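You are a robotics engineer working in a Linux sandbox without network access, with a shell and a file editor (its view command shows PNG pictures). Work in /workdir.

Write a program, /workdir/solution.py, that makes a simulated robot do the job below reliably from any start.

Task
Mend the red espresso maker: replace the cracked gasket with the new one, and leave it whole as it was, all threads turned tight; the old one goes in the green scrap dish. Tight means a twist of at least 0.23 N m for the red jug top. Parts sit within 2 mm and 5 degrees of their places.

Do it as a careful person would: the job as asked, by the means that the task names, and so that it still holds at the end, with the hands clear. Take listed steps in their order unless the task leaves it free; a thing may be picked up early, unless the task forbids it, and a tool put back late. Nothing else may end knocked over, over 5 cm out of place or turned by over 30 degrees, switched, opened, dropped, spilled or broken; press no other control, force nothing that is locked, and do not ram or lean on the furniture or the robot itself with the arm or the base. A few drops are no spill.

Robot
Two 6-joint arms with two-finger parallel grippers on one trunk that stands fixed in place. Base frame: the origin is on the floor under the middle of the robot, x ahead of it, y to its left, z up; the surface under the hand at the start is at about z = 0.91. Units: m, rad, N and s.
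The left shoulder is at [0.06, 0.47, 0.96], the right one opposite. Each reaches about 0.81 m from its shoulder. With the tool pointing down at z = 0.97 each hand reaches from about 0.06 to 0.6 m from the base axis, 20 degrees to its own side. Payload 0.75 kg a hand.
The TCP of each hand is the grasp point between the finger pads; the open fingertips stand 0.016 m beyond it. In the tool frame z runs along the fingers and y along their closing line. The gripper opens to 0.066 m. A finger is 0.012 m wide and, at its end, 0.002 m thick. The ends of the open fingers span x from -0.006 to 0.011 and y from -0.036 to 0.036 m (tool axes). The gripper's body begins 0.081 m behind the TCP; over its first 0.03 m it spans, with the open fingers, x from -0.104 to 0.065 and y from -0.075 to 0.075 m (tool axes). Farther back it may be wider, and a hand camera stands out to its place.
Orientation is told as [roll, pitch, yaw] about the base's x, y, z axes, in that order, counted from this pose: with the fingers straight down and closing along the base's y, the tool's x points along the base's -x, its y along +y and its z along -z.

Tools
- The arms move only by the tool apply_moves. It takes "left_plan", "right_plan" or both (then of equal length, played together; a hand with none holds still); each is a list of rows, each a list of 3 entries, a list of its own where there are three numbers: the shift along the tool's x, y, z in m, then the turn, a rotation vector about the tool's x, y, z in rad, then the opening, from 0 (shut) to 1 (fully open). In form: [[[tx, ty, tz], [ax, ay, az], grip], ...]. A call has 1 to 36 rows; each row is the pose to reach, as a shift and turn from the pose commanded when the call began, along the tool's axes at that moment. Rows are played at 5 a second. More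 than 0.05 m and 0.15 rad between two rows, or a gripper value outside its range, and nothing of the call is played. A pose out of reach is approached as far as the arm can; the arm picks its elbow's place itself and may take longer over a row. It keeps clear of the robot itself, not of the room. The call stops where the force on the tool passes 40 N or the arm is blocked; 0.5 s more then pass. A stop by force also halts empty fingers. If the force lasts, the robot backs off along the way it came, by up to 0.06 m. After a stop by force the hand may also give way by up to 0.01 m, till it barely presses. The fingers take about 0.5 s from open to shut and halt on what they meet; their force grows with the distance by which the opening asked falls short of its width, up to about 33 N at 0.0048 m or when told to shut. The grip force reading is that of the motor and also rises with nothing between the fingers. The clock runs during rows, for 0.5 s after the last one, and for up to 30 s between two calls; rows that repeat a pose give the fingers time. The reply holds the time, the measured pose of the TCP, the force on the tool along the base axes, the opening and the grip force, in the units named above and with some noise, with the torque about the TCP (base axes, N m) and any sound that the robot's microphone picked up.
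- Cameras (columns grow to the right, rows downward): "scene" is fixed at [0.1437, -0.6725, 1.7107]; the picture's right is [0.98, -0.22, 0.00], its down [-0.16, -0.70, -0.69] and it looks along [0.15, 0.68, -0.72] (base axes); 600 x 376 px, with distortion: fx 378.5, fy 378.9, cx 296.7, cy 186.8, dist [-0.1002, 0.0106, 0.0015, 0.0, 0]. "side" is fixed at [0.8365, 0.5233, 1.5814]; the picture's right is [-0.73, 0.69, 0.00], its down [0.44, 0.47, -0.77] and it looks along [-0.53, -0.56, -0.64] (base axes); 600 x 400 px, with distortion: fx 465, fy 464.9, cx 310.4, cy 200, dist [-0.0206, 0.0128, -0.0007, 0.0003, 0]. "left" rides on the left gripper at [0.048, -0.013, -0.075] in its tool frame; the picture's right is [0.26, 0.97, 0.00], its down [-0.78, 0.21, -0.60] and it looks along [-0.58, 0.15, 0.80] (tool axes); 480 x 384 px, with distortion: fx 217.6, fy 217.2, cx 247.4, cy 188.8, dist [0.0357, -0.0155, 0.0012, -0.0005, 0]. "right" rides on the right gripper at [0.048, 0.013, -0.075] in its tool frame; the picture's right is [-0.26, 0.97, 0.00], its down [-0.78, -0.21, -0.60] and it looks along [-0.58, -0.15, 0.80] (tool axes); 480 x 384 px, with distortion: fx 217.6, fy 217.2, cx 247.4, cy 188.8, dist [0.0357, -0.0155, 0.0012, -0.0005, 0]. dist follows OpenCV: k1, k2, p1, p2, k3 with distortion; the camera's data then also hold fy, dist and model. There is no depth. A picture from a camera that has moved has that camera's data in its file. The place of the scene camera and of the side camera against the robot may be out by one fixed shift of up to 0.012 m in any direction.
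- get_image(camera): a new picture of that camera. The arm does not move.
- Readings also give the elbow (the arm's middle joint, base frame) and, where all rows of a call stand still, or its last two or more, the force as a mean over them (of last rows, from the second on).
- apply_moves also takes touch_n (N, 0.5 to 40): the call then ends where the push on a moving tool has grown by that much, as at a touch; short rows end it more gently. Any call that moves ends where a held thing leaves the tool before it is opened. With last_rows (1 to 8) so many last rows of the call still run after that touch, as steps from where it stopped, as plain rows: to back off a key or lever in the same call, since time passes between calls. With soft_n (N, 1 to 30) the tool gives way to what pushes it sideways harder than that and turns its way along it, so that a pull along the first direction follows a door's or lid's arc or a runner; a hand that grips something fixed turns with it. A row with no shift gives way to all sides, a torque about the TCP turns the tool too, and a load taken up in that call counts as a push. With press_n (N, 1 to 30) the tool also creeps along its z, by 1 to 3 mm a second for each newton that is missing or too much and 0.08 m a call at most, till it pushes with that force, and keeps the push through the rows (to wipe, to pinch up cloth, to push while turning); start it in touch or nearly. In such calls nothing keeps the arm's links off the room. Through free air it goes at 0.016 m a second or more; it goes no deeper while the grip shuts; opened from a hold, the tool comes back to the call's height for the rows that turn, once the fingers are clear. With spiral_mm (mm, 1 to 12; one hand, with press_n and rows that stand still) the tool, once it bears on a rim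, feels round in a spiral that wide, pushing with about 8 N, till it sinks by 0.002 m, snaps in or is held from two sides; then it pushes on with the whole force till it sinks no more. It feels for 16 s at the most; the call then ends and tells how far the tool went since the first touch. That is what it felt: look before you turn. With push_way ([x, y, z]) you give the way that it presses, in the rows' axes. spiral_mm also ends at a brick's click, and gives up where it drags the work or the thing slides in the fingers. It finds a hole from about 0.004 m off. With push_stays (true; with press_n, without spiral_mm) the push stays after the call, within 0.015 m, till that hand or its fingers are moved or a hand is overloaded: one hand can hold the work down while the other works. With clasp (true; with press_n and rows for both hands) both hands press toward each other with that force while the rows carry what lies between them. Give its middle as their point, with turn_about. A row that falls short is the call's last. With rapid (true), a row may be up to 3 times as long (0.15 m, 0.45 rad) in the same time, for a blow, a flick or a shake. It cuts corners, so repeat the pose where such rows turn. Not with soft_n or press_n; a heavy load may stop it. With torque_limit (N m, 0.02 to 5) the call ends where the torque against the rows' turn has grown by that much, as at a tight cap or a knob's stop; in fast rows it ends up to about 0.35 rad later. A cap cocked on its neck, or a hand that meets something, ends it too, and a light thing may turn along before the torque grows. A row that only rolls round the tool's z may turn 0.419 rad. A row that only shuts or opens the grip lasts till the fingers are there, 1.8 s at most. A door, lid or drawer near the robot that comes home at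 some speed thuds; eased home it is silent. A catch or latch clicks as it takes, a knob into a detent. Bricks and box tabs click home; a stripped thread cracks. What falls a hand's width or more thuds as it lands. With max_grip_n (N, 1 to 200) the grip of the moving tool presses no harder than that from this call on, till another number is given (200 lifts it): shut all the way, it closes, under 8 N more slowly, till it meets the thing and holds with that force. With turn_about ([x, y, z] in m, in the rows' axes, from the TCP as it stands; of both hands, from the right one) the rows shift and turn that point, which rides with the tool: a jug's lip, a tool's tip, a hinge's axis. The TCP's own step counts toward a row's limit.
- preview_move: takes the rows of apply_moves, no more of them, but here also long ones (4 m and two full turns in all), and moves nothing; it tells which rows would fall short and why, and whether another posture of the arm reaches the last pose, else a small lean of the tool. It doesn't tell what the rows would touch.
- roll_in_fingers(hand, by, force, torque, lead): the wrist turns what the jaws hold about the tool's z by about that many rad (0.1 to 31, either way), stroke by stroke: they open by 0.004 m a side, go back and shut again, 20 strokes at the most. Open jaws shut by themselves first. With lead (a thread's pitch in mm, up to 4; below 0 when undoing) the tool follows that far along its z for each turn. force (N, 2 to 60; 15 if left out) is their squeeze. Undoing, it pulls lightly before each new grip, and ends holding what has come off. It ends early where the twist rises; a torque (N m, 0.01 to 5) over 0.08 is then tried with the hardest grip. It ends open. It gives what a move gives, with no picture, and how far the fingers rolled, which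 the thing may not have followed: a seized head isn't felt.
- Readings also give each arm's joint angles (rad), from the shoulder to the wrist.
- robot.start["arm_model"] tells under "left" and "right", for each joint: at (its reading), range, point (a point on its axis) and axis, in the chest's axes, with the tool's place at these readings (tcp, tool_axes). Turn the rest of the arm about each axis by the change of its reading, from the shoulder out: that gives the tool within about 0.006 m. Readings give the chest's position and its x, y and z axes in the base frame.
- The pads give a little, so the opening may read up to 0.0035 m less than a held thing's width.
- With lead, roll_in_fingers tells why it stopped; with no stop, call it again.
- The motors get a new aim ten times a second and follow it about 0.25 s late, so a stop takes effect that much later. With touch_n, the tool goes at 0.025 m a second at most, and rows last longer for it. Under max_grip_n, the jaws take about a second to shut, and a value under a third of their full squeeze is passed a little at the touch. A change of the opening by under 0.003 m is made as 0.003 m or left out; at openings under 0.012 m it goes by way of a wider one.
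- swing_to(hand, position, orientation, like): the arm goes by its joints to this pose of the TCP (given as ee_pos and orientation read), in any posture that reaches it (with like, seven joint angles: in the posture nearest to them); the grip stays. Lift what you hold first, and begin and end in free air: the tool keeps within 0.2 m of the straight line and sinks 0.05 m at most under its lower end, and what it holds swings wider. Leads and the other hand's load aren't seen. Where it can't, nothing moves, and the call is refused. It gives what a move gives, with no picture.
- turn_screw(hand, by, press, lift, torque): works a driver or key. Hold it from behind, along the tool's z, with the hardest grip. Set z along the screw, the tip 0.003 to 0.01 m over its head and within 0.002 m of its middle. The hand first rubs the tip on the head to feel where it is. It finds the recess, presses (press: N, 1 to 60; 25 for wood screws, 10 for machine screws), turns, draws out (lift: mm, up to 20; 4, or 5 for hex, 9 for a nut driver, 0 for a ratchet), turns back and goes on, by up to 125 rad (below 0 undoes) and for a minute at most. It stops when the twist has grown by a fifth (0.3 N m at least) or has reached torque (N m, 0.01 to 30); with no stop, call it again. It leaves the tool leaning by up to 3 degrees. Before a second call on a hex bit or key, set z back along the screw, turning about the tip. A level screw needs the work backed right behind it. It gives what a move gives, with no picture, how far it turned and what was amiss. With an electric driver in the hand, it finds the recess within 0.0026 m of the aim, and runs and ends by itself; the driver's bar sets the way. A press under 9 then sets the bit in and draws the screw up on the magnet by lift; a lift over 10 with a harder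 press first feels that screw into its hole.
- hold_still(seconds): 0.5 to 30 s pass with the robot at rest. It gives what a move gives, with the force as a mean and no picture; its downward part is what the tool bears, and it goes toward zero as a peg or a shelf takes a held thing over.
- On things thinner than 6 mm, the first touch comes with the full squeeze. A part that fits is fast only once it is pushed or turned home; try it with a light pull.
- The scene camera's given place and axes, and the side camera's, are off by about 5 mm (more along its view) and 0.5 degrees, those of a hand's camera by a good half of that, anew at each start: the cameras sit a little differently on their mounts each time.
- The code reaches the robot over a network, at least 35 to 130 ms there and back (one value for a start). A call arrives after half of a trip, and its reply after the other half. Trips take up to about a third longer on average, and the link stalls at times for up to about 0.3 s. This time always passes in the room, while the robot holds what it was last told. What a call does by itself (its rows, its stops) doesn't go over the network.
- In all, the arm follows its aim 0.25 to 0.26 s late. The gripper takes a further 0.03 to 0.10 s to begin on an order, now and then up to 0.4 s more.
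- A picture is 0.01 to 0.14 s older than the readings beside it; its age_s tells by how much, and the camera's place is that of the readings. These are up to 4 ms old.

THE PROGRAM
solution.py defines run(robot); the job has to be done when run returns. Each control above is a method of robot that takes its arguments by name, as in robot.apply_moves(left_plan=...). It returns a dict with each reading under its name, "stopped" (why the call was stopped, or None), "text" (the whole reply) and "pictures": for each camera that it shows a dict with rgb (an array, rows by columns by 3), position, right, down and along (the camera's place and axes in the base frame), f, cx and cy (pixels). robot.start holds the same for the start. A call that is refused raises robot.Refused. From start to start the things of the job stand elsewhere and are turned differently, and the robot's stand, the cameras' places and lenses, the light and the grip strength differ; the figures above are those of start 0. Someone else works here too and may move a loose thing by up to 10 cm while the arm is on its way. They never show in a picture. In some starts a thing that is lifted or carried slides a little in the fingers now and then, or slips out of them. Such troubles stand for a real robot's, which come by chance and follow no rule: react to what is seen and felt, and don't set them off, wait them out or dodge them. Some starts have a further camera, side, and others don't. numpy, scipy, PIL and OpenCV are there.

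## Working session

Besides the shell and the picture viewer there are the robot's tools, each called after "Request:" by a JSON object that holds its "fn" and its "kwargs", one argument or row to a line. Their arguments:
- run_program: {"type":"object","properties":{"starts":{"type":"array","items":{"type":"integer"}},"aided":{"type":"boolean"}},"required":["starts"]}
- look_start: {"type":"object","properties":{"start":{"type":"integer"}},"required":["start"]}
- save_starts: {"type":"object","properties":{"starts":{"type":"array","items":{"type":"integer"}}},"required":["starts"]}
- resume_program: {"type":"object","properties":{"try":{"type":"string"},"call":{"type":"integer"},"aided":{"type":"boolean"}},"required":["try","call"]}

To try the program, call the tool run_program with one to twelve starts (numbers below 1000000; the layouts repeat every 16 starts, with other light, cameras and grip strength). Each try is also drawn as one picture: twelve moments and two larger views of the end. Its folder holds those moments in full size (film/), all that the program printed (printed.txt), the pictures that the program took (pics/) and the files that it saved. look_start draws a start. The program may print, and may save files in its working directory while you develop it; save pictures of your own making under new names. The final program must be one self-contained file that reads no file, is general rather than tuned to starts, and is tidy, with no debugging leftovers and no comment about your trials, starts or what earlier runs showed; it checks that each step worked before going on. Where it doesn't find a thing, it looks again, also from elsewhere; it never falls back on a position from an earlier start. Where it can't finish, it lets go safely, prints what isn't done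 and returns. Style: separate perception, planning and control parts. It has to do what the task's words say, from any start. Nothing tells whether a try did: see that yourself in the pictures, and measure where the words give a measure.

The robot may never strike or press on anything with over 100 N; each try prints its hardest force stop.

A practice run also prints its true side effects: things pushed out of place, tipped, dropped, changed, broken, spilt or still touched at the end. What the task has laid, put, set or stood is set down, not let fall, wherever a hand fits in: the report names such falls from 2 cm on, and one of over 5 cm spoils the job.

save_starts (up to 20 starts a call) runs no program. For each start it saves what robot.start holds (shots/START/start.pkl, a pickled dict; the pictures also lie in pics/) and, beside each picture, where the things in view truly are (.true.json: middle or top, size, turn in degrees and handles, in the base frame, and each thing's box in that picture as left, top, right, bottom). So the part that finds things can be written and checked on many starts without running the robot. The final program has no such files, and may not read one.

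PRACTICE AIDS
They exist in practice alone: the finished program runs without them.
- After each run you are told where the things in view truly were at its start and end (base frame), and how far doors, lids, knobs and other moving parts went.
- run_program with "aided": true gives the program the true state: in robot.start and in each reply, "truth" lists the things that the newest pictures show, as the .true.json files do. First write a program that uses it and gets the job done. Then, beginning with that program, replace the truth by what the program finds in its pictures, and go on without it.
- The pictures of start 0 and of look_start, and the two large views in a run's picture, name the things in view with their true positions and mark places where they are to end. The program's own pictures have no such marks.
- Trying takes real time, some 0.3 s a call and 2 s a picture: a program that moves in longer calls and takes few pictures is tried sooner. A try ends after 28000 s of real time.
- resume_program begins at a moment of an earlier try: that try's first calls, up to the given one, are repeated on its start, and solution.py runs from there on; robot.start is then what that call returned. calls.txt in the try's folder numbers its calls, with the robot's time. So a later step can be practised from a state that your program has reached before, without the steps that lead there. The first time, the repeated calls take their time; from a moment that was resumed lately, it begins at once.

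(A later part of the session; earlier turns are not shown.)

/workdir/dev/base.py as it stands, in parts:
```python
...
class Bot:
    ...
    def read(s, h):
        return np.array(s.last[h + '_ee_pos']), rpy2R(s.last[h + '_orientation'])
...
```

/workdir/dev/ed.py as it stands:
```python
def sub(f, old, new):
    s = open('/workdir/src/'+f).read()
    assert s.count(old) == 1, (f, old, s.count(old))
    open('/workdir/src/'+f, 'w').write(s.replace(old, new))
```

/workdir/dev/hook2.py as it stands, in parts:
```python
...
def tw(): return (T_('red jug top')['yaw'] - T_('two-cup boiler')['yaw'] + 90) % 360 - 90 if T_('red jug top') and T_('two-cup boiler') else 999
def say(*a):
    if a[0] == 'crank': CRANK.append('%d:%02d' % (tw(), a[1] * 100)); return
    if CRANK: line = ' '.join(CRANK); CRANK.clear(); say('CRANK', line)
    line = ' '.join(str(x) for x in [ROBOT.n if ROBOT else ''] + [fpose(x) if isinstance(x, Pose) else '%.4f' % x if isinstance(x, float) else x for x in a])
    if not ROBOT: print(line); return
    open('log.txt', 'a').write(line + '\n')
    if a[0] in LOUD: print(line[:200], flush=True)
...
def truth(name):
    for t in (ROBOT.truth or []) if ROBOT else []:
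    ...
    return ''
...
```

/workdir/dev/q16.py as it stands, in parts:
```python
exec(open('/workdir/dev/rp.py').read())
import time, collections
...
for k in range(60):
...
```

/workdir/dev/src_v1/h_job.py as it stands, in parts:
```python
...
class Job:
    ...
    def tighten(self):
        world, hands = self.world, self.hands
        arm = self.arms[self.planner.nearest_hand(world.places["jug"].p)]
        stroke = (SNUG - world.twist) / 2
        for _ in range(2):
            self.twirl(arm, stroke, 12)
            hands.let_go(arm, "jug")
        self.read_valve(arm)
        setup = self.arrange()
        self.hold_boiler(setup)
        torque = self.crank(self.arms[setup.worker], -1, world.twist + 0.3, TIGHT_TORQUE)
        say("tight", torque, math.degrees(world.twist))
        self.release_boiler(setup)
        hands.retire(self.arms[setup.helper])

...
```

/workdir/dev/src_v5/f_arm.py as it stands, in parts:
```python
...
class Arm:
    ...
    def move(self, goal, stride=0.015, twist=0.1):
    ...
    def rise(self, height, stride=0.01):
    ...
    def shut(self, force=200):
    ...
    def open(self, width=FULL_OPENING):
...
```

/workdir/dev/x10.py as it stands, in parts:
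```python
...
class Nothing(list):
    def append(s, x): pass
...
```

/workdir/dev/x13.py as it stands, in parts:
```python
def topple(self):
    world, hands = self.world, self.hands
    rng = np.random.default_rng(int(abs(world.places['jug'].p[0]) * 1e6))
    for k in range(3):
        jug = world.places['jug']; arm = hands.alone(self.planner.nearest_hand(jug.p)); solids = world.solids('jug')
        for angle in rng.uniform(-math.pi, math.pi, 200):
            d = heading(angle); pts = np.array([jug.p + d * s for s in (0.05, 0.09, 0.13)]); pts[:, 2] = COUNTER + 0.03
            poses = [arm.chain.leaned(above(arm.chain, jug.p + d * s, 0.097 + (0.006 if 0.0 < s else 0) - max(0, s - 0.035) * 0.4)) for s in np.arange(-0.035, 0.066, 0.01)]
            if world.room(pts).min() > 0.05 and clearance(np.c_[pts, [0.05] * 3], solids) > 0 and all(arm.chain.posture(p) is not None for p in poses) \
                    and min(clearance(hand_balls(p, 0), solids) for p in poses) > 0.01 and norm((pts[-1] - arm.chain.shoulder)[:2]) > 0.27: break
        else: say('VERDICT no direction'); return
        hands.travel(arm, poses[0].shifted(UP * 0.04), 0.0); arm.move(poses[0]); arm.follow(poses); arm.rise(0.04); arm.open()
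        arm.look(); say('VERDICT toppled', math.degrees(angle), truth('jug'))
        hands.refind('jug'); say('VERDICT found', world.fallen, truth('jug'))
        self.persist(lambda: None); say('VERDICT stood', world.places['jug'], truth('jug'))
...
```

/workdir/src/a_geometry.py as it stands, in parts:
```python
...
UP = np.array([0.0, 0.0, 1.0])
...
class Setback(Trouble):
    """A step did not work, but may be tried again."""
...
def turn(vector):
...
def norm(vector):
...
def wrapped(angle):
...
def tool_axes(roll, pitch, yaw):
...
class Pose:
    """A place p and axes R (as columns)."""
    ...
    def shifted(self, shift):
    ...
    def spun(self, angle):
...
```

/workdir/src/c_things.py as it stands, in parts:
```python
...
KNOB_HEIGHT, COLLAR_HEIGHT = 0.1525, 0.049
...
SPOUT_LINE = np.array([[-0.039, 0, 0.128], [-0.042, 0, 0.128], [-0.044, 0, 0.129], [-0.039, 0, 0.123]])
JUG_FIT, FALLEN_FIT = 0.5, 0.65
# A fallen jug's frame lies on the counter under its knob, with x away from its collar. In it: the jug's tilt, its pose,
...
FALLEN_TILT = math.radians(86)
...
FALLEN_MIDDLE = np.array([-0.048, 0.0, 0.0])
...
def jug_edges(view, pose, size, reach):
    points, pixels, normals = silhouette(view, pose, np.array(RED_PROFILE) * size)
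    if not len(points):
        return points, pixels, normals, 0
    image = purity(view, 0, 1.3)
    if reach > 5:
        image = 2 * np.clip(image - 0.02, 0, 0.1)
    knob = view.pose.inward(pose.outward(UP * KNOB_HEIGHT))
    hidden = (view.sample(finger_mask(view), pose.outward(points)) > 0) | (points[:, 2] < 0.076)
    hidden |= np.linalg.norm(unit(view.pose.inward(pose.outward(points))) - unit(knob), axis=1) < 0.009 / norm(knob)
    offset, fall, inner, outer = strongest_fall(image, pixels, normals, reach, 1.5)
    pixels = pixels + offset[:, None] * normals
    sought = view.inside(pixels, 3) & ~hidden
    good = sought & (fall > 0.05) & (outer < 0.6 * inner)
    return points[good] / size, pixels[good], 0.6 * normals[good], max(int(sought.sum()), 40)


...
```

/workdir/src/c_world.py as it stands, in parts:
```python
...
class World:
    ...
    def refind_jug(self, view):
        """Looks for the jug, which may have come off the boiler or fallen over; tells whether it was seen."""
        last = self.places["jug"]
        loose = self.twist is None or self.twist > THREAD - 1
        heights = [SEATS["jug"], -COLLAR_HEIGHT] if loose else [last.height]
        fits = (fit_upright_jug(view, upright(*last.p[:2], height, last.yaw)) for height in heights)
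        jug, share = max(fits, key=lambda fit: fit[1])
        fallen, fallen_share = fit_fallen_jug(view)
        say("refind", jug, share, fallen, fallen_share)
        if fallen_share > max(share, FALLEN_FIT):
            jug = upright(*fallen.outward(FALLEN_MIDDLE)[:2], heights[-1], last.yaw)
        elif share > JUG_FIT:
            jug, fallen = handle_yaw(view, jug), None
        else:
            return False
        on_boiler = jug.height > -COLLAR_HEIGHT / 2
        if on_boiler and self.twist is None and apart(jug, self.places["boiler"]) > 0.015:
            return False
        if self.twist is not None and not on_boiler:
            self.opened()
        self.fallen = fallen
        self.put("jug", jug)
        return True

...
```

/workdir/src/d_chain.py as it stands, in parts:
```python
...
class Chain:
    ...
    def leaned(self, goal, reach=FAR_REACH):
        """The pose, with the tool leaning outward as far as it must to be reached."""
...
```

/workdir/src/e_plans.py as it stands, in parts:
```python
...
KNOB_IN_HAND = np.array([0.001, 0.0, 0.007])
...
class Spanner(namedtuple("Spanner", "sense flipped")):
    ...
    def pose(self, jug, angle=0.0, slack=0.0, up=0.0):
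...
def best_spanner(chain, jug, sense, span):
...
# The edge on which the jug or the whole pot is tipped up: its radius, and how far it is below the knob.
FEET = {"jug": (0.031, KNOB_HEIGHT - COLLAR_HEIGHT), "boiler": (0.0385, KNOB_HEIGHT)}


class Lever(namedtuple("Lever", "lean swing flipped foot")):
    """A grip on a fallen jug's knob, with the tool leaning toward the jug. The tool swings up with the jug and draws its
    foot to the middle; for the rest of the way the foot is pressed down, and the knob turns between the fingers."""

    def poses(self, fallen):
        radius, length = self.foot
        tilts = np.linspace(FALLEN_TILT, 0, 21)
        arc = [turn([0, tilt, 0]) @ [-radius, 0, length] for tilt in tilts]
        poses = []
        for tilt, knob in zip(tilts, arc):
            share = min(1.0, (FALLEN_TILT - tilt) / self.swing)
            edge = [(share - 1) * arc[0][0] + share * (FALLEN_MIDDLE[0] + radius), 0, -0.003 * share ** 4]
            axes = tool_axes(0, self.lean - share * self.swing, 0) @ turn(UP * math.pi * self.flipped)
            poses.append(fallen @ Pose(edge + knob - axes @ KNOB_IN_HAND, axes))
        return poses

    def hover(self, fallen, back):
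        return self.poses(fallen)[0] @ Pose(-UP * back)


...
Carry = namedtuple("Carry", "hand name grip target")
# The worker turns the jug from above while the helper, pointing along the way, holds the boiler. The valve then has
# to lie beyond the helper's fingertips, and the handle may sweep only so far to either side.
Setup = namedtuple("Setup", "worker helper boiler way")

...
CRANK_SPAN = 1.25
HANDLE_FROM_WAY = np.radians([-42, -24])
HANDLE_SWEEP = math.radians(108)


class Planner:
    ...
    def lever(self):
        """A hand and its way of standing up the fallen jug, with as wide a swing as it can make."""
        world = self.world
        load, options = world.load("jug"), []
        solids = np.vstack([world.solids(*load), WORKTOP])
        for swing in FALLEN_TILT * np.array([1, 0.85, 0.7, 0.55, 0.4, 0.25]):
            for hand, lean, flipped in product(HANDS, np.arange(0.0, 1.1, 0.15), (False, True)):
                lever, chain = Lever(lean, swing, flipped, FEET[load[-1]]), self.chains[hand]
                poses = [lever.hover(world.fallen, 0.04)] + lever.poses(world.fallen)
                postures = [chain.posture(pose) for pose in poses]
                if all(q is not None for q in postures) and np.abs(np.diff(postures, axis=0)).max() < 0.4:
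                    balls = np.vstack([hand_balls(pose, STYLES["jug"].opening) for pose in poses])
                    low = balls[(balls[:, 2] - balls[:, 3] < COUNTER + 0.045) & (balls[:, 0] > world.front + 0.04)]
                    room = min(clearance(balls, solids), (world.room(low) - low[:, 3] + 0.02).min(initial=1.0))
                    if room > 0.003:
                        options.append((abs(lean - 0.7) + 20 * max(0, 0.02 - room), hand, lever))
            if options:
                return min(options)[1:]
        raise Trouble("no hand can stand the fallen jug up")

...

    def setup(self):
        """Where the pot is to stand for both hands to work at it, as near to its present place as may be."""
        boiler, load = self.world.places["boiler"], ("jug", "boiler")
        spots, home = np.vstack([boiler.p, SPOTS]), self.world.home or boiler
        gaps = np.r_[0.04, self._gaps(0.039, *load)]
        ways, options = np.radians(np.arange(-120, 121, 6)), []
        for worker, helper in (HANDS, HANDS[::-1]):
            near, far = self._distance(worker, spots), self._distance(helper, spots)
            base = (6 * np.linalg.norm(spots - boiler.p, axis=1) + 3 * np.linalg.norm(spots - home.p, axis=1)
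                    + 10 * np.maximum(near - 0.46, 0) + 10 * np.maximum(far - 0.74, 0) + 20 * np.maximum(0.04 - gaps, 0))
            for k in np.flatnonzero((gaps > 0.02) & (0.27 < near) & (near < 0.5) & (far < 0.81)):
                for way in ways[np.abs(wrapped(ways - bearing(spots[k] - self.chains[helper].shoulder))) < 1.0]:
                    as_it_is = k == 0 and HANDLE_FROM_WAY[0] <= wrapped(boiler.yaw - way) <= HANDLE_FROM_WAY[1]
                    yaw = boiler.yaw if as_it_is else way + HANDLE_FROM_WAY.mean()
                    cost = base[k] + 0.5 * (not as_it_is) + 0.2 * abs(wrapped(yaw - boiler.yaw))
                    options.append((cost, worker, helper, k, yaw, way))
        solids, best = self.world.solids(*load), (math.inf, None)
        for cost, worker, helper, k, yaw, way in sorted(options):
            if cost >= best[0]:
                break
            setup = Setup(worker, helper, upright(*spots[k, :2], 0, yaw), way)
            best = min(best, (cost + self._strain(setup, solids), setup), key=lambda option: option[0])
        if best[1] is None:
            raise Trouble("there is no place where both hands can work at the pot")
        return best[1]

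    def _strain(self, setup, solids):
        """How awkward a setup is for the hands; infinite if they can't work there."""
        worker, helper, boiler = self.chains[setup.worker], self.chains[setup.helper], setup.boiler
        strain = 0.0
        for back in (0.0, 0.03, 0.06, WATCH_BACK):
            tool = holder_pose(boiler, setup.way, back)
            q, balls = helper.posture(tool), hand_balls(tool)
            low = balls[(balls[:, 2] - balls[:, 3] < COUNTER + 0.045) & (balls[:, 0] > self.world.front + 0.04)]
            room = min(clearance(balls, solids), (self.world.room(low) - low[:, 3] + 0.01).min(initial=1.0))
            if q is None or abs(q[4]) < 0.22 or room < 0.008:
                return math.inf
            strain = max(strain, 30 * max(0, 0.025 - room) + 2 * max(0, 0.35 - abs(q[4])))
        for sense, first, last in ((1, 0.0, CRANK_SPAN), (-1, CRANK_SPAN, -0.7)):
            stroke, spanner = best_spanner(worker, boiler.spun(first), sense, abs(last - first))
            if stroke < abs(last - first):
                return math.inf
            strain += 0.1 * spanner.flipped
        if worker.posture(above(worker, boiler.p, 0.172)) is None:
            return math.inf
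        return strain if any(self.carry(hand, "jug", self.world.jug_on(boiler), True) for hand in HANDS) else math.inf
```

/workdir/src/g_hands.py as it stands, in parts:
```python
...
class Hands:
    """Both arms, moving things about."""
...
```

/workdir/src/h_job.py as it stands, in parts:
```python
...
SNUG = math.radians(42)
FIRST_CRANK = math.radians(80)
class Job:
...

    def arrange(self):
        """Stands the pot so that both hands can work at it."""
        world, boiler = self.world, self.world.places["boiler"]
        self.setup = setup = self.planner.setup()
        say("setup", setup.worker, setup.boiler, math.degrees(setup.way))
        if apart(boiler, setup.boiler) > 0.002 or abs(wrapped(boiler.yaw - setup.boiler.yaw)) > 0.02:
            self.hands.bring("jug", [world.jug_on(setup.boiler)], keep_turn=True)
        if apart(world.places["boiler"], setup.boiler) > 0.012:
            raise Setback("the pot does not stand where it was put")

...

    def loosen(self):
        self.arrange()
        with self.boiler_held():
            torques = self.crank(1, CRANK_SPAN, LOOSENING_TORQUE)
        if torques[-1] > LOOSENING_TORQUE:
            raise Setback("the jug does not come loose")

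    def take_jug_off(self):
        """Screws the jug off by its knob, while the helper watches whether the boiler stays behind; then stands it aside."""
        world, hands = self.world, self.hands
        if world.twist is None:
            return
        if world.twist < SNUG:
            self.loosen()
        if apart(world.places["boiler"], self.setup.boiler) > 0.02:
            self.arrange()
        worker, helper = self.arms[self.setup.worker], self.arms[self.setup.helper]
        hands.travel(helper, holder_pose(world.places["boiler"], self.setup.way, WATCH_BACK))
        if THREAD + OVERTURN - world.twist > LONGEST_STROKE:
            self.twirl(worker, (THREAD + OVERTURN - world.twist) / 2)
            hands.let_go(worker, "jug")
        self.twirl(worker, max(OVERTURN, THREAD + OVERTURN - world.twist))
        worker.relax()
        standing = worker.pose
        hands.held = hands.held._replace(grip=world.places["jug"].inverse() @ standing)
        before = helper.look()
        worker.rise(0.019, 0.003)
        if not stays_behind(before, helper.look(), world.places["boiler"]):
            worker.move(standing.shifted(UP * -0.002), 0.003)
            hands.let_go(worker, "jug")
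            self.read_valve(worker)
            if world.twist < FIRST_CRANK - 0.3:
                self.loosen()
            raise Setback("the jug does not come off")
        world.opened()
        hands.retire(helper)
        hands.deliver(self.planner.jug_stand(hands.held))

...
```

```bash
cd /workdir; cat > /tmp/e3.py <<'EOF'
exec(open('/workdir/dev/ed.py').read())
sub('c_things.py', "| (points[:, 2] < 0.076)\n", "| (points[:, 2] < 0.076) & (pose.tilt < 1)\n")
sub('c_things.py', "JUG_FIT, FALLEN_FIT = 0.5, 0.65", "JUG_FIT, FALLEN_FIT = 0.5, 0.55")
sub('c_world.py', '''        if share > JUG_FIT:
            self.fallen = fallen
        return share > JUG_FIT
''', '''        if share > FALLEN_FIT:
            self.fallen = fallen
        return share > 0.3
''')
sub('e_plans.py', '''    """A grip on a fallen jug's knob, with the tool leaning toward the jug. The tool swings up with the jug and draws its
    foot to the middle; for the rest of the way the foot is pressed down, and the knob turns between the fingers."""

    def poses(self, fallen):
        radius, length = self.foot
        tilts = np.linspace(FALLEN_TILT, 0, 21)
        arc = [turn([0, tilt, 0]) @ [-radius, 0, length] for tilt in tilts]
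        poses = []
        for tilt, knob in zip(tilts, arc):
            share = min(1.0, (FALLEN_TILT - tilt) / self.swing)
            edge = [(share - 1) * arc[0][0] + share * (FALLEN_MIDDLE[0] + radius), 0, -0.003 * share ** 4]
            axes = tool_axes(0, self.lean - share * self.swing, 0) @ turn(UP * math.pi * self.flipped)
            poses.append(fallen @ Pose(edge + knob - axes @ KNOB_IN_HAND, axes))
        return poses
''', '''    """A grip on a fallen jug's knob, with the tool leaning toward the jug. The knob rises straight up till the jug is
    steep, and then tips it over the edge of its foot. The tool swings along as far as it can; for the rest, the knob
    turns between the fingers."""

    def poses(self, fallen):
        def from_edge(tilt):
            return turn([0, tilt, 0]) @ [-self.foot[0], 0, self.foot[1]]

        poses = []
        for tilt in np.linspace(FALLEN_TILT, 0, 21):
            knob = from_edge(tilt) - [from_edge(max(tilt, STEEP))[0], 0, 0.003 * (tilt < STEEP)]
            axes = tool_axes(0, self.lean - min(self.swing, FALLEN_TILT - tilt), 0) @ turn(UP * math.pi * self.flipped)
            poses.append(fallen @ Pose(knob - axes @ KNOB_IN_HAND, axes))
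        return poses
''')
sub('e_plans.py', '''"boiler": (0.0385, KNOB_HEIGHT)}
''', '''"boiler": (0.0385, KNOB_HEIGHT)}
STEEP = math.radians(35)
''')
sub('e_plans.py', "np.arange(0.0, 1.1, 0.15), (False, True))", "np.arange(-0.1, 1.1, 0.12), (False, True))")
# setup for any twist
sub('e_plans.py', '''# The worker turns the jug from above while the helper, pointing along the way, holds the boiler. The valve then has
# to lie beyond the helper's fingertips, and the handle may sweep only so far to either side.
''', '''# The worker turns the jug from above while the helper, pointing along the way, holds the boiler. The valve then has
# to lie beyond the helper's fingertips or between its fingers, and the handle may sweep only so far to either side.
''')
sub('e_plans.py', '''HANDLE_FROM_WAY = np.radians([-42, -24])
HANDLE_SWEEP = math.radians(108)
''', '''HANDLE_FROM_WAY, HANDLE_PLAY, HANDLE_SWEEP = np.radians([-33, 9, 108])
BOILER_FROM_WAY = np.radians(np.r_[-147:-32:6, 69:112:6])
''')
sub('e_plans.py', '''    def setup(self):
        """Where the pot is to stand for both hands to work at it, as near to its present place as may be."""
''', '''    def setup(self, twist):
        """Where the pot is to stand for both hands to turn its jug about a twist, as near to its present place as may be."""
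        from_way = min(BOILER_FROM_WAY, key=lambda angle: abs(wrapped(angle + twist - HANDLE_FROM_WAY)))
''')
sub('e_plans.py', '''                    as_it_is = k == 0 and HANDLE_FROM_WAY[0] <= wrapped(boiler.yaw - way) <= HANDLE_FROM_WAY[1]
                    yaw = boiler.yaw if as_it_is else way + HANDLE_FROM_WAY.mean()
''', '''                    as_it_is = k == 0 and abs(wrapped(boiler.yaw - way - from_way)) <= HANDLE_PLAY
                    yaw = boiler.yaw if as_it_is else way + from_way
''')
sub('e_plans.py', "self._strain(setup, solids), setup)", "self._strain(setup, twist, solids), setup)")
sub('e_plans.py', "def _strain(self, setup, solids):", "def _strain(self, setup, twist, solids):")
sub('e_plans.py', "best_spanner(worker, boiler.spun(first), sense", "best_spanner(worker, boiler.spun(twist + first), sense")
sub('h_job.py', '''    def arrange(self):
        """Stands the pot so that both hands can work at it."""
        world, boiler = self.world, self.world.places["boiler"]
        self.setup = setup = self.planner.setup()
''', '''    def arrange(self, twist=0.0):
        """Stands the pot so that both hands can work at it."""
        world, boiler = self.world, self.world.places["boiler"]
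        self.setup = setup = self.planner.setup(twist)
''')
sub('h_job.py', '''    def loosen(self):
        self.arrange()
''', '''    def loosen(self):
        self.arrange(self.world.twist if self.world.twist > SNUG else 0.0)
''')
sub('h_job.py', '''            if world.twist < FIRST_CRANK - 0.3:
                self.loosen()
            raise Setback("the jug does not come off")
''', '''            self.loosen()
            raise Setback("the jug does not come off")
''')
EOF
python3 /tmp/e3.py; grep -n "HANDLE_FROM_WAY\|FIRST_CRANK\|\.setup()" src/*.py dev/rp.py; timeout 300 python3 dev/q16.py | tail -1
cat > dev/x14.py <<'EOF'
exec(open('/workdir/dev/x13.py').read().replace("range(3)", "range(2)").replace("> 900", "> 1000").replace("arm.rise(0.04); arm.open()", "arm.move(arm.chain.leaned(arm.pose.shifted(UP * 0.04))); arm.open()").replace("and norm((pts[-1]", "and pts[:, 0].min() > world.front + 0.09 and norm((pts[-1]"))
DROPS = [2]
_deliver = Hands.deliver
def _d(self, target, support=None):
    if self.held.name == 'jug' and self.world.twist is None and DROPS[0]:
        DROPS[0] -= 1; arm = self.arms[self.held.hand]
        if DROPS[0] == 0: arm.rise(0.008, 0.004)
        arm.open(0.033); arm.shut(); say('VERDICT dropped', tw(), truth('jug'))
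    return _deliver(self, target, support)
Hands.deliver = _d
LOUD = tuple(x for x in LOUD if x != 'lever')
EOF
python3 - <<'EOF'
s=open('/workdir/dev/x14.py').read()
first,rest=s.split('\n',1)
code=eval(first[5:-1])
open('/workdir/dev/x14.py','w').write(code+rest)
EOF
dev/mk.sh 0 None 99 dev/x14.py
```

```text
src/e_plans.py:200:HANDLE_FROM_WAY, HANDLE_PLAY, HANDLE_SWEEP = np.radians([-33, 9, 108])
src/e_plans.py:406:        from_way = min(BOILER_FROM_WAY, key=lambda angle: abs(wrapped(angle + twist - HANDLE_FROM_WAY)))
src/h_job.py:14:FIRST_CRANK = math.radians(80)
src/h_job.py:311:            strokes = math.ceil((before - SNUG) / LONGEST_STROKE) if before > FIRST_CRANK else 0
src/h_job.py:316:            if world.twist < FIRST_CRANK or abs(before - world.twist) < 0.5:
Counter({86: 26, 60: 9, 'X': 8, 73: 5, 47: 4, 22: 2})
```

Request:
{"fn": "run_program", "kwargs": {
  "starts": [0,1,2,4,5,6,8,9,11,12,13,14],
  "aided": true
}}

```text
start 0: the program ran to its end; ended at 769 s after 499 calls; force stops 0; side effects: none; picture: runs/057_start0/film.png
truly, at the start (base frame, m): two-cup boiler middle [0.379, 0.115, 0.939], turned -136.0 degrees; new gasket middle [0.442, -0.023, 0.932], turned -96.0 degrees; red jug top middle [0.387, 0.123, 1.013], turned -136.0 degrees; scrap top [0.485, 0.299, 0.914], turned 148.0 degrees; green scrap dish middle [0.485, 0.299, 0.919], turned 148.0 degrees; spares box middle [0.442, -0.023, 0.92], turned -96.0 degrees; kitchen scale tare button middle [0.664, 0.185, 0.929], slid to -0.0 (shut 0.0, open 0.002)
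truly, at the end (base frame, m): two-cup boiler middle [0.391, 0.176, 0.939], turned -83.0 degrees; new gasket middle [0.442, -0.023, 0.932], turned -96.0 degrees; red jug top middle [0.401, 0.17, 1.019], turned 148.0 degrees; scrap top [0.485, 0.299, 0.914], turned 148.0 degrees; spares box middle [0.442, -0.023, 0.92], turned -96.0 degrees; green scrap dish middle [0.485, 0.299, 0.919], turned 148.0 degrees; kitchen scale tare button middle [0.664, 0.185, 0.929], slid to -0.0 (shut 0.0, open 0.002); pantry cupboard drawer middle [0.54, 0.285, 0.781], slid to 0.0 (shut 0.0, open 0.475); saucer middle [0.7, 0.05, 0.918], turned -90.0 degrees; kitchen scale middle [0.75, 0.24, 0.919], turned -90.0 degrees; top cutlery unit drawer middle [0.54, -0.148, 0.78], slid to 0.0 (shut 0.0, open 0.475); saucer middle [0.68, -0.09, 0.918], turned -90.0 degrees
truly, parts that move: kitchen scale tare button slides from 0 (shut) to 2 (open) mm: -0 at the start, -0 to -0 on the way, -0 at the end; top cutlery unit drawer slides from 0 (shut) to 475 (open) mm: 0 at the start, 0 to 0 on the way, 0 at the end; pantry cupboard drawer slides from 0 (shut) to 475 (open) mm: 0 at the start, 0 to 0 on the way, 0 at the end; second cutlery unit drawer slides from 0 (shut) to 475 (open) mm: 0 at the start, 0 to 0 on the way, 0 at the end
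Setback: the jug is not where it was.
103 SETBACK the jug is not where it was
192 STOPPED stopped in row 4 (right hand): the held thing left the tool; the commanded pose is now the measured one
Setback: the jug does not come off.
199 SETBACK the jug does not come off
Setback: the jug has moved.
204 SETBACK the jug has moved
Setback: the jug has moved.
248 SETBACK the jug has moved
329 STOPPED stopped in row 5 (right hand): the held thing left the tool; the commanded pose is now the measured one
Setback: the jug does not come off.
336 SETBACK the jug does not come off
Setback: the jug has moved.
341 SETBACK the jug has moved
Setback: the jug has moved.
379 SETBACK the jug has moved
449 STOPPED stopped in row 5 (right hand): the held thing left the tool; the commanded pose is now the measured one
Setback: the jug does not come off.
456 SETBACK the jug does not come off
Setback: the jug has moved.
461 SETBACK the jug has moved
Setback: the jug has moved.
499 SETBACK the jug has moved
499 == TROUBLE the jug has moved
  File "solution.py", line 2797, in run
    say('== STEP', k, what, 'pics', ROBOT.pics, '%.0fs' % (time.time() - t0), 'clock', job.link.readings['clock']); save(job, 'state%d.pkl' % k); job.persist(step)
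                                                                                                                                                  ~~~~~~~~~~~^^^^^^
  File "solution.py", line 2673, in persist
    raise Trouble(str(setback))

start 1: the program ran to its end; ended at 814 s after 562 calls; force stops 0; side effects: none; picture: runs/057_start1/film.png
truly, at the start (base frame, m): two-cup boiler middle [0.381, 0.118, 0.939], turned -35.0 degrees; new gasket middle [0.332, -0.042, 0.932], turned -103.0 degrees; red jug top middle [0.372, 0.125, 1.013], turned -35.0 degrees; scrap top [0.441, 0.405, 0.914], turned -58.0 degrees; green scrap dish middle [0.441, 0.405, 0.919], turned -58.0 degrees; kitchen scale tare button middle [0.614, 0.185, 0.929], slid to -0.0 (shut 0.0, open 0.002); espresso cup middle [0.595, -0.27, 0.938], turned 150.0 degrees; spares box middle [0.332, -0.042, 0.92], turned -103.0 degrees; pantry cupboard drawer middle [0.49, 0.285, 0.781], slid to 0.0 (shut 0.0, open 0.475)
truly, at the end (base frame, m): two-cup boiler middle [0.339, 0.239, 0.939], turned 6.0 degrees; new gasket middle [0.332, -0.042, 0.932], turned -103.0 degrees; red jug top middle [0.344, 0.25, 1.019], turned -118.0 degrees; scrap top [0.441, 0.405, 0.914], turned -58.0 degrees; spares box middle [0.332, -0.042, 0.92], turned -103.0 degrees; green scrap dish middle [0.441, 0.405, 0.919], turned -58.0 degrees; pantry cupboard drawer middle [0.49, 0.285, 0.781], slid to 0.0 (shut 0.0, open 0.475); kitchen scale middle [0.7, 0.24, 0.919], turned -90.0 degrees; saucer middle [0.65, 0.05, 0.918], turned -90.0 degrees
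truly, parts that move: kitchen scale tare button slides from 0 (shut) to 2 (open) mm: -0 at the start, -0 to -0 on the way, -0 at the end; pantry cupboard drawer slides from 0 (shut) to 475 (open) mm: 0 at the start, 0 to 0 on the way, 0 at the end; top cutlery unit drawer slides from 0 (shut) to 475 (open) mm: 0 at the start, 0 to 0 on the way, 0 at the end; second cutlery unit drawer slides from 0 (shut) to 475 (open) mm: 0 at the start, 0 to 0 on the way, 0 at the end
Setback: the jug is not where it was.
109 SETBACK the jug is not where it was
183 STOPPED stopped in row 9 (right hand): the held thing left the tool; the commanded pose is now the measured one
Setback: the jug does not come off.
192 SETBACK the jug does not come off
Setback: the jug has moved.
198 SETBACK the jug has moved
299 STOPPED stopped in row 9 (right hand): the held thing left the tool; the commanded pose is now the measured one
Setback: the jug does not come off.
308 SETBACK the jug does not come off
Setback: the jug has moved.
313 SETBACK the jug has moved
Setback: the jug has moved.
351 SETBACK the jug has moved
427 STOPPED stopped in row 5 (right hand): the held thing left the tool; the commanded pose is now the measured one
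Setback: the jug does not come off.
435 SETBACK the jug does not come off
Setback: the jug has moved.
441 SETBACK the jug has moved
Setback: the jug has moved.
479 SETBACK the jug has moved
554 STOPPED stopped in row 8 (right hand): the held thing left the tool; the commanded pose is now the measured one
Setback: the jug does not come off.
562 SETBACK the jug does not come off
562 == TROUBLE the jug does not come off
  File "solution.py", line 2797, in run
    say('== STEP', k, what, 'pics', ROBOT.pics, '%.0fs' % (time.time() - t0), 'clock', job.link.readings['clock']); save(job, 'state%d.pkl' % k); job.persist(step)
                                                                                                                                                  ~~~~~~~~~~~^^^^^^
  File "solution.py", line 2673, in persist
    raise Trouble(str(setback))

start 2: the program ran to its end; ended at 716 s after 486 calls; force stops 0; side effects: none; picture: runs/057_start2/film.png
truly, at the start (base frame, m): two-cup boiler middle [0.358, 0.191, 0.939], turned -116.0 degrees; new gasket middle [0.386, -0.037, 0.932], turned -52.0 degrees; red jug top middle [0.363, 0.201, 1.013], turned -116.0 degrees; scrap top [0.364, 0.348, 0.914], turned -105.0 degrees; green scrap dish middle [0.364, 0.348, 0.919], turned -105.0 degrees; kitchen scale tare button middle [0.614, 0.185, 0.929], slid to -0.0 (shut 0.0, open 0.002); espresso cup middle [0.595, -0.27, 0.938], turned 150.0 degrees; pantry cupboard drawer middle [0.49, 0.285, 0.781], slid to 0.0 (shut 0.0, open 0.475); spares box middle [0.386, -0.037, 0.92], turned -52.0 degrees
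truly, at the end (base frame, m): two-cup boiler middle [0.318, 0.198, 0.939], turned 71.0 degrees; new gasket middle [0.386, -0.037, 0.932], turned -52.0 degrees; red jug top middle [0.328, 0.202, 1.019], turned -164.0 degrees; scrap top [0.364, 0.348, 0.914], turned -105.0 degrees; green scrap dish middle [0.364, 0.348, 0.919], turned -105.0 degrees; spares box middle [0.386, -0.037, 0.92], turned -52.0 degrees; kitchen scale tare button middle [0.614, 0.185, 0.929], slid to -0.0 (shut 0.0, open 0.002); pantry cupboard drawer middle [0.49, 0.285, 0.781], slid to 0.0 (shut 0.0, open 0.475); saucer middle [0.65, 0.05, 0.918], turned -90.0 degrees; kitchen scale middle [0.7, 0.24, 0.919], turned -90.0 degrees; espresso cup middle [0.595, -0.27, 0.938], turned 150.0 degrees
truly, parts that move: kitchen scale tare button slides from 0 (shut) to 2 (open) mm: -0 at the start, -0 to -0 on the way, -0 at the end; pantry cupboard drawer slides from 0 (shut) to 475 (open) mm: 0 at the start, 0 to 0 on the way, 0 at the end; top cutlery unit drawer slides from 0 (shut) to 475 (open) mm: 0 at the start, 0 to 0 on the way, 0 at the end; second cutlery unit drawer slides from 0 (shut) to 475 (open) mm: 0 at the start, 0 to 0 on the way, 0 at the end
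Setback: the jug is not where it was.
93 SETBACK the jug is not where it was
181 STOPPED stopped in row 6 (right hand): the held thing left the tool; the commanded pose is now the measured one
Setback: the jug does not come off.
188 SETBACK the jug does not come off
Setback: the jug has moved.
193 SETBACK the jug has moved
Setback: the jug has moved.
233 SETBACK the jug has moved
316 STOPPED stopped in row 8 (right hand): the held thing left the tool; the commanded pose is now the measured one
Setback: the jug does not come off.
323 SETBACK the jug does not come off
Setback: the jug has moved.
329 SETBACK the jug has moved
Setback: the jug has moved.
368 SETBACK the jug has moved
Setback: the jug does not come off.
449 SETBACK the jug does not come off
Setback: the jug has moved.
467 SETBACK the jug has moved
Setback: the jug is not where it was.
486 SETBACK the jug is not where it was
486 == TROUBLE the jug is not where it was
  File "solution.py", line 2797, in run
    say('== STEP', k, what, 'pics', ROBOT.pics, '%.0fs' % (time.time() - t0), 'clock', job.link.readings['clock']); save(job, 'state%d.pkl' % k); job.persist(step)
                                                                                                                                                  ~~~~~~~~~~~^^^^^^
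  File "solution.py", line 2673, in persist
    raise Trouble(str(setback))

start 4: the program ran to its end; ended at 832 s after 572 calls; force stops 0; side effects: none; picture: runs/057_start4/film.png
truly, at the start (base frame, m): two-cup boiler middle [0.355, 0.215, 0.939], turned -54.0 degrees; new gasket middle [0.316, -0.045, 0.932], turned -87.0 degrees; red jug top middle [0.348, 0.224, 1.013], turned -54.0 degrees; scrap top [0.393, 0.355, 0.914], turned -74.0 degrees; green scrap dish middle [0.393, 0.355, 0.919], turned -74.0 degrees; espresso cup middle [0.595, -0.27, 0.938], turned 150.0 degrees; pantry cupboard drawer middle [0.49, 0.285, 0.781], slid to 0.0 (shut 0.0, open 0.475)
truly, at the end (base frame, m): two-cup boiler middle [0.328, 0.267, 0.939], turned -11.0 degrees; new gasket middle [0.316, -0.045, 0.932], turned -87.0 degrees; red jug top middle [0.336, 0.276, 1.019], turned -132.0 degrees; scrap top [0.399, 0.376, 0.914], turned -80.0 degrees; spares box middle [0.316, -0.045, 0.92], turned -87.0 degrees; green scrap dish middle [0.399, 0.376, 0.919], turned -80.0 degrees; pantry cupboard drawer middle [0.49, 0.285, 0.781], slid to 0.0 (shut 0.0, open 0.475); kitchen scale middle [0.7, 0.24, 0.919], turned -90.0 degrees; saucer middle [0.65, 0.05, 0.918], turned -90.0 degrees; top cutlery unit drawer middle [0.49, -0.148, 0.78], slid to 0.0 (shut 0.0, open 0.475)
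truly, parts that move: pantry cupboard drawer slides from 0 (shut) to 475 (open) mm: 0 at the start, 0 to 0 on the way, 0 at the end; kitchen scale tare button slides from 0 (shut) to 2 (open) mm: -0 at the start, -0 to -0 on the way, -0 at the end; top cutlery unit drawer slides from 0 (shut) to 475 (open) mm: 0 at the start, 0 to 0 on the way, 0 at the end; second cutlery unit drawer slides from 0 (shut) to 475 (open) mm: 0 at the start, 0 to 0 on the way, 0 at the end
Setback: the jug is not where it was.
111 SETBACK the jug is not where it was
170 STOPPED stopped in row 6 (right hand): the held thing left the tool; the commanded pose is now the measured one
Setback: the jug does not come off.
178 SETBACK the jug does not come off
Setback: the jug has moved.
184 SETBACK the jug has moved
305 STOPPED stopped in row 7 (right hand): the held thing left the tool; the commanded pose is now the measured one
Setback: the jug does not come off.
312 SETBACK the jug does not come off
Setback: the jug has moved.
317 SETBACK the jug has moved
Setback: the jug has moved.
357 SETBACK the jug has moved
433 STOPPED stopped in row 8 (right hand): the held thing left the tool; the commanded pose is now the measured one
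Setback: the jug does not come off.
442 SETBACK the jug does not come off
Setback: the jug has moved.
448 SETBACK the jug has moved
459 STOPPED stopped in row 6 (left hand): the held thing left the tool; the commanded pose is now the measured one
Setback: the jug is not where it was.
462 SETBACK the jug is not where it was
563 STOPPED stopped in row 9 (right hand): the held thing left the tool; the commanded pose is now the measured one
Setback: the jug does not come off.
572 SETBACK the jug does not come off
572 == TROUBLE the jug does not come off
  File "solution.py", line 2797, in run
    say('== STEP', k, what, 'pics', ROBOT.pics, '%.0fs' % (time.time() - t0), 'clock', job.link.readings['clock']); save(job, 'state%d.pkl' % k); job.persist(step)
                                                                                                                                                  ~~~~~~~~~~~^^^^^^
  File "solution.py", line 2673, in persist
    raise Trouble(str(setback))

start 5: the program ran to its end; ended at 688 s after 452 calls; force stops 0; side effects: none; picture: runs/057_start5/film.png
truly, at the start (base frame, m): two-cup boiler middle [0.356, 0.046, 0.939], turned -94.0 degrees; new gasket middle [0.435, -0.077, 0.932], turned -87.0 degrees; red jug top middle [0.357, 0.058, 1.013], turned -94.0 degrees; scrap top [0.461, 0.187, 0.914], turned -12.0 degrees; spares box middle [0.435, -0.077, 0.92], turned -87.0 degrees; green scrap dish middle [0.461, 0.187, 0.919], turned -12.0 degrees; kitchen scale tare button middle [0.614, 0.135, 0.929], slid to -0.0 (shut 0.0, open 0.002); saucer middle [0.63, -0.14, 0.918], turned -90.0 degrees; top cutlery unit drawer middle [0.49, -0.198, 0.78], slid to 0.0 (shut 0.0, open 0.475)
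truly, at the end (base frame, m): two-cup boiler middle [0.343, 0.13, 0.939], turned 11.0 degrees; new gasket middle [0.435, -0.077, 0.932], turned -87.0 degrees; red jug top middle [0.35, 0.14, 1.019], turned -122.0 degrees; scrap top [0.461, 0.187, 0.914], turned -12.0 degrees; spares box middle [0.435, -0.077, 0.92], turned -87.0 degrees; green scrap dish middle [0.461, 0.187, 0.919], turned -12.0 degrees; kitchen scale tare button middle [0.614, 0.135, 0.929], slid to -0.0 (shut 0.0, open 0.002); saucer middle [0.65, 0.0, 0.918], turned -90.0 degrees; top cutlery unit drawer middle [0.49, -0.198, 0.78], slid to 0.0 (shut 0.0, open 0.475); saucer middle [0.63, -0.14, 0.918], turned -90.0 degrees; pantry cupboard drawer middle [0.49, 0.235, 0.781], slid to 0.0 (shut 0.0, open 0.475); kitchen scale middle [0.7, 0.19, 0.919], turned -90.0 degrees; espresso cup middle [0.595, -0.32, 0.938], turned 150.0 degrees; second cutlery unit drawer middle [0.49, -0.198, 0.637], slid to 0.0 (shut 0.0, open 0.475); teaspoon middle [0.68, -0.225, 0.917], turned 5.0 degrees
truly, parts that move: kitchen scale tare button slides from 0 (shut) to 2 (open) mm: -0 at the start, -0 to -0 on the way, -0 at the end; top cutlery unit drawer slides from 0 (shut) to 475 (open) mm: 0 at the start, 0 to 0 on the way, 0 at the end; pantry cupboard drawer slides from 0 (shut) to 475 (open) mm: 0 at the start, 0 to 0 on the way, 0 at the end; second cutlery unit drawer slides from 0 (shut) to 475 (open) mm: 0 at the start, 0 to 0 on the way, 0 at the end
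Setback: the jug is not where it was.
116 SETBACK the jug is not where it was
197 STOPPED stopped in row 1 (right hand): the held thing left the tool; the commanded pose is now the measured one
Setback: the jug does not come off.
204 SETBACK the jug does not come off
Setback: the jug has moved.
209 SETBACK the jug has moved
247 STOPPED stopped in row 25 (left hand): the held thing left the tool; the commanded pose is now the measured one
Setback: the jug has moved.
254 SETBACK the jug has moved
264 STOPPED stopped in row 25 (left hand): the held thing left the tool; the commanded pose is now the measured one
Setback: the jug is not where it was.
275 SETBACK the jug is not where it was
297 STOPPED stopped in row 8 (left hand): the held thing left the tool; the commanded pose is now the measured one
Setback: the jug is not where it was.
302 SETBACK the jug is not where it was
Setback: the jug has moved.
360 SETBACK the jug has moved
Setback: the jug has moved.
365 SETBACK the jug has moved
Setback: the jug has moved.
383 SETBACK the jug has moved
Setback: the jug has moved.
452 SETBACK the jug has moved
452 == TROUBLE the jug has moved
  File "solution.py", line 2797, in run
    say('== STEP', k, what, 'pics', ROBOT.pics, '%.0fs' % (time.time() - t0), 'clock', job.link.readings['clock']); save(job, 'state%d.pkl' % k); job.persist(step)
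                                                                                                                                                  ~~~~~~~~~~~^^^^^^
  File "solution.py", line 2673, in persist
    raise Trouble(str(setback))

start 6: the program ran to its end; ended at 782 s after 518 calls; force stops 0; side effects: none; picture: runs/057_start6/film.png
truly, at the start (base frame, m): two-cup boiler middle [0.346, 0.201, 0.939], turned -146.0 degrees; new gasket middle [0.325, 0.072, 0.932], turned -80.0 degrees; red jug top middle [0.355, 0.207, 1.013], turned -146.0 degrees; scrap top [0.339, 0.379, 0.914], turned 178.0 degrees; green scrap dish middle [0.339, 0.379, 0.919], turned 178.0 degrees; spares box middle [0.325, 0.072, 0.92], turned -80.0 degrees
truly, at the end (base frame, m): two-cup boiler middle [0.313, 0.225, 0.939], turned -18.0 degrees; new gasket middle [0.325, 0.072, 0.932], turned -80.0 degrees; red jug top middle [0.324, 0.228, 1.019], turned -166.0 degrees; scrap top [0.339, 0.379, 0.914], turned 178.0 degrees; spares box middle [0.325, 0.072, 0.92], turned -80.0 degrees; green scrap dish middle [0.339, 0.379, 0.919], turned 178.0 degrees; kitchen scale tare button middle [0.614, 0.285, 0.929], slid to -0.0 (shut 0.0, open 0.002); top cutlery unit drawer middle [0.49, -0.048, 0.78], slid to 0.0 (shut 0.0, open 0.475); saucer middle [0.65, 0.15, 0.918], turned -90.0 degrees; pantry cupboard drawer middle [0.49, 0.385, 0.781], slid to 0.0 (shut 0.0, open 0.475); saucer middle [0.63, 0.01, 0.918], turned -90.0 degrees; kitchen scale middle [0.7, 0.34, 0.919], turned -90.0 degrees
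truly, parts that move: kitchen scale tare button slides from 0 (shut) to 2 (open) mm: -0 at the start, -0 to -0 on the way, -0 at the end; pantry cupboard drawer slides from 0 (shut) to 475 (open) mm: 0 at the start, 0 to 0 on the way, 0 at the end; top cutlery unit drawer slides from 0 (shut) to 475 (open) mm: 0 at the start, 0 to 0 on the way, 0 at the end
Setback: the jug is not where it was.
112 SETBACK the jug is not where it was
204 STOPPED stopped in row 5 (right hand): the held thing left the tool; the commanded pose is now the measured one
Setback: the jug does not come off.
212 SETBACK the jug does not come off
Setback: the jug has moved.
217 SETBACK the jug has moved
Setback: the jug has moved.
257 SETBACK the jug has moved
Setback: the jug has moved.
283 SETBACK the jug has moved
337 STOPPED stopped in row 4 (right hand): the held thing left the tool; the commanded pose is now the measured one
338 STOPPED stopped (right hand): the held thing left the tool; the commanded pose is now the measured one
Setback: the jug has moved.
351 SETBACK the jug has moved
Setback: the jug has moved.
389 SETBACK the jug has moved
464 STOPPED stopped in row 5 (right hand): the held thing left the tool; the commanded pose is now the measured one
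Setback: the jug does not come off.
472 SETBACK the jug does not come off
Setback: the jug has moved.
477 SETBACK the jug has moved
Setback: the jug has moved.
518 SETBACK the jug has moved
518 == TROUBLE the jug has moved
  File "solution.py", line 2797, in run
    say('== STEP', k, what, 'pics', ROBOT.pics, '%.0fs' % (time.time() - t0), 'clock', job.link.readings['clock']); save(job, 'state%d.pkl' % k); job.persist(step)
                                                                                                                                                  ~~~~~~~~~~~^^^^^^
  File "solution.py", line 2673, in persist
    raise Trouble(str(setback))

start 8: the program ran to its end; ended at 702 s after 491 calls; force stops 0; side effects: none; picture: runs/057_start8/film.png
truly, at the start (base frame, m): two-cup boiler middle [0.347, 0.155, 0.939], turned -125.0 degrees; new gasket middle [0.32, -0.076, 0.932], turned -75.0 degrees; red jug top middle [0.354, 0.164, 1.013], turned -125.0 degrees; scrap top [0.455, 0.361, 0.914], turned -61.0 degrees; green scrap dish middle [0.455, 0.361, 0.919], turned -61.0 degrees; espresso cup middle [0.595, -0.32, 0.938], turned 150.0 degrees; pantry cupboard drawer middle [0.49, 0.235, 0.781], slid to 0.0 (shut 0.0, open 0.475); kitchen scale tare button middle [0.614, 0.135, 0.929], slid to -0.0 (shut 0.0, open 0.002)
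truly, at the end (base frame, m): two-cup boiler middle [0.361, 0.194, 0.939], turned 77.0 degrees; new gasket middle [0.32, -0.076, 0.932], turned -75.0 degrees; red jug top middle [0.354, 0.203, 1.019], turned -53.0 degrees; scrap top [0.455, 0.361, 0.914], turned -61.0 degrees; spares box middle [0.32, -0.076, 0.92], turned -75.0 degrees; kitchen scale tare button middle [0.614, 0.135, 0.929], slid to -0.0 (shut 0.0, open 0.002); green scrap dish middle [0.455, 0.361, 0.919], turned -61.0 degrees; saucer middle [0.65, 0.0, 0.918], turned -90.0 degrees; pantry cupboard drawer middle [0.49, 0.235, 0.781], slid to 0.0 (shut 0.0, open 0.475); saucer middle [0.63, -0.14, 0.918], turned -90.0 degrees; kitchen scale middle [0.7, 0.19, 0.919], turned -90.0 degrees; top cutlery unit drawer middle [0.49, -0.198, 0.78], slid to 0.0 (shut 0.0, open 0.475); teaspoon middle [0.68, -0.225, 0.917], turned 5.0 degrees; second cutlery unit drawer middle [0.49, -0.198, 0.637], slid to 0.0 (shut 0.0, open 0.475); espresso cup middle [0.595, -0.32, 0.938], turned 150.0 degrees
truly, parts that move: pantry cupboard drawer slides from 0 (shut) to 475 (open) mm: 0 at the start, 0 to 0 on the way, 0 at the end; kitchen scale tare button slides from 0 (shut) to 2 (open) mm: -0 at the start, -0 to -0 on the way, -0 at the end; top cutlery unit drawer slides from 0 (shut) to 475 (open) mm: 0 at the start, 0 to 0 on the way, 0 at the end; second cutlery unit drawer slides from 0 (shut) to 475 (open) mm: 0 at the start, 0 to 0 on the way, 0 at the end
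Setback: the jug is not where it was.
89 SETBACK the jug is not where it was
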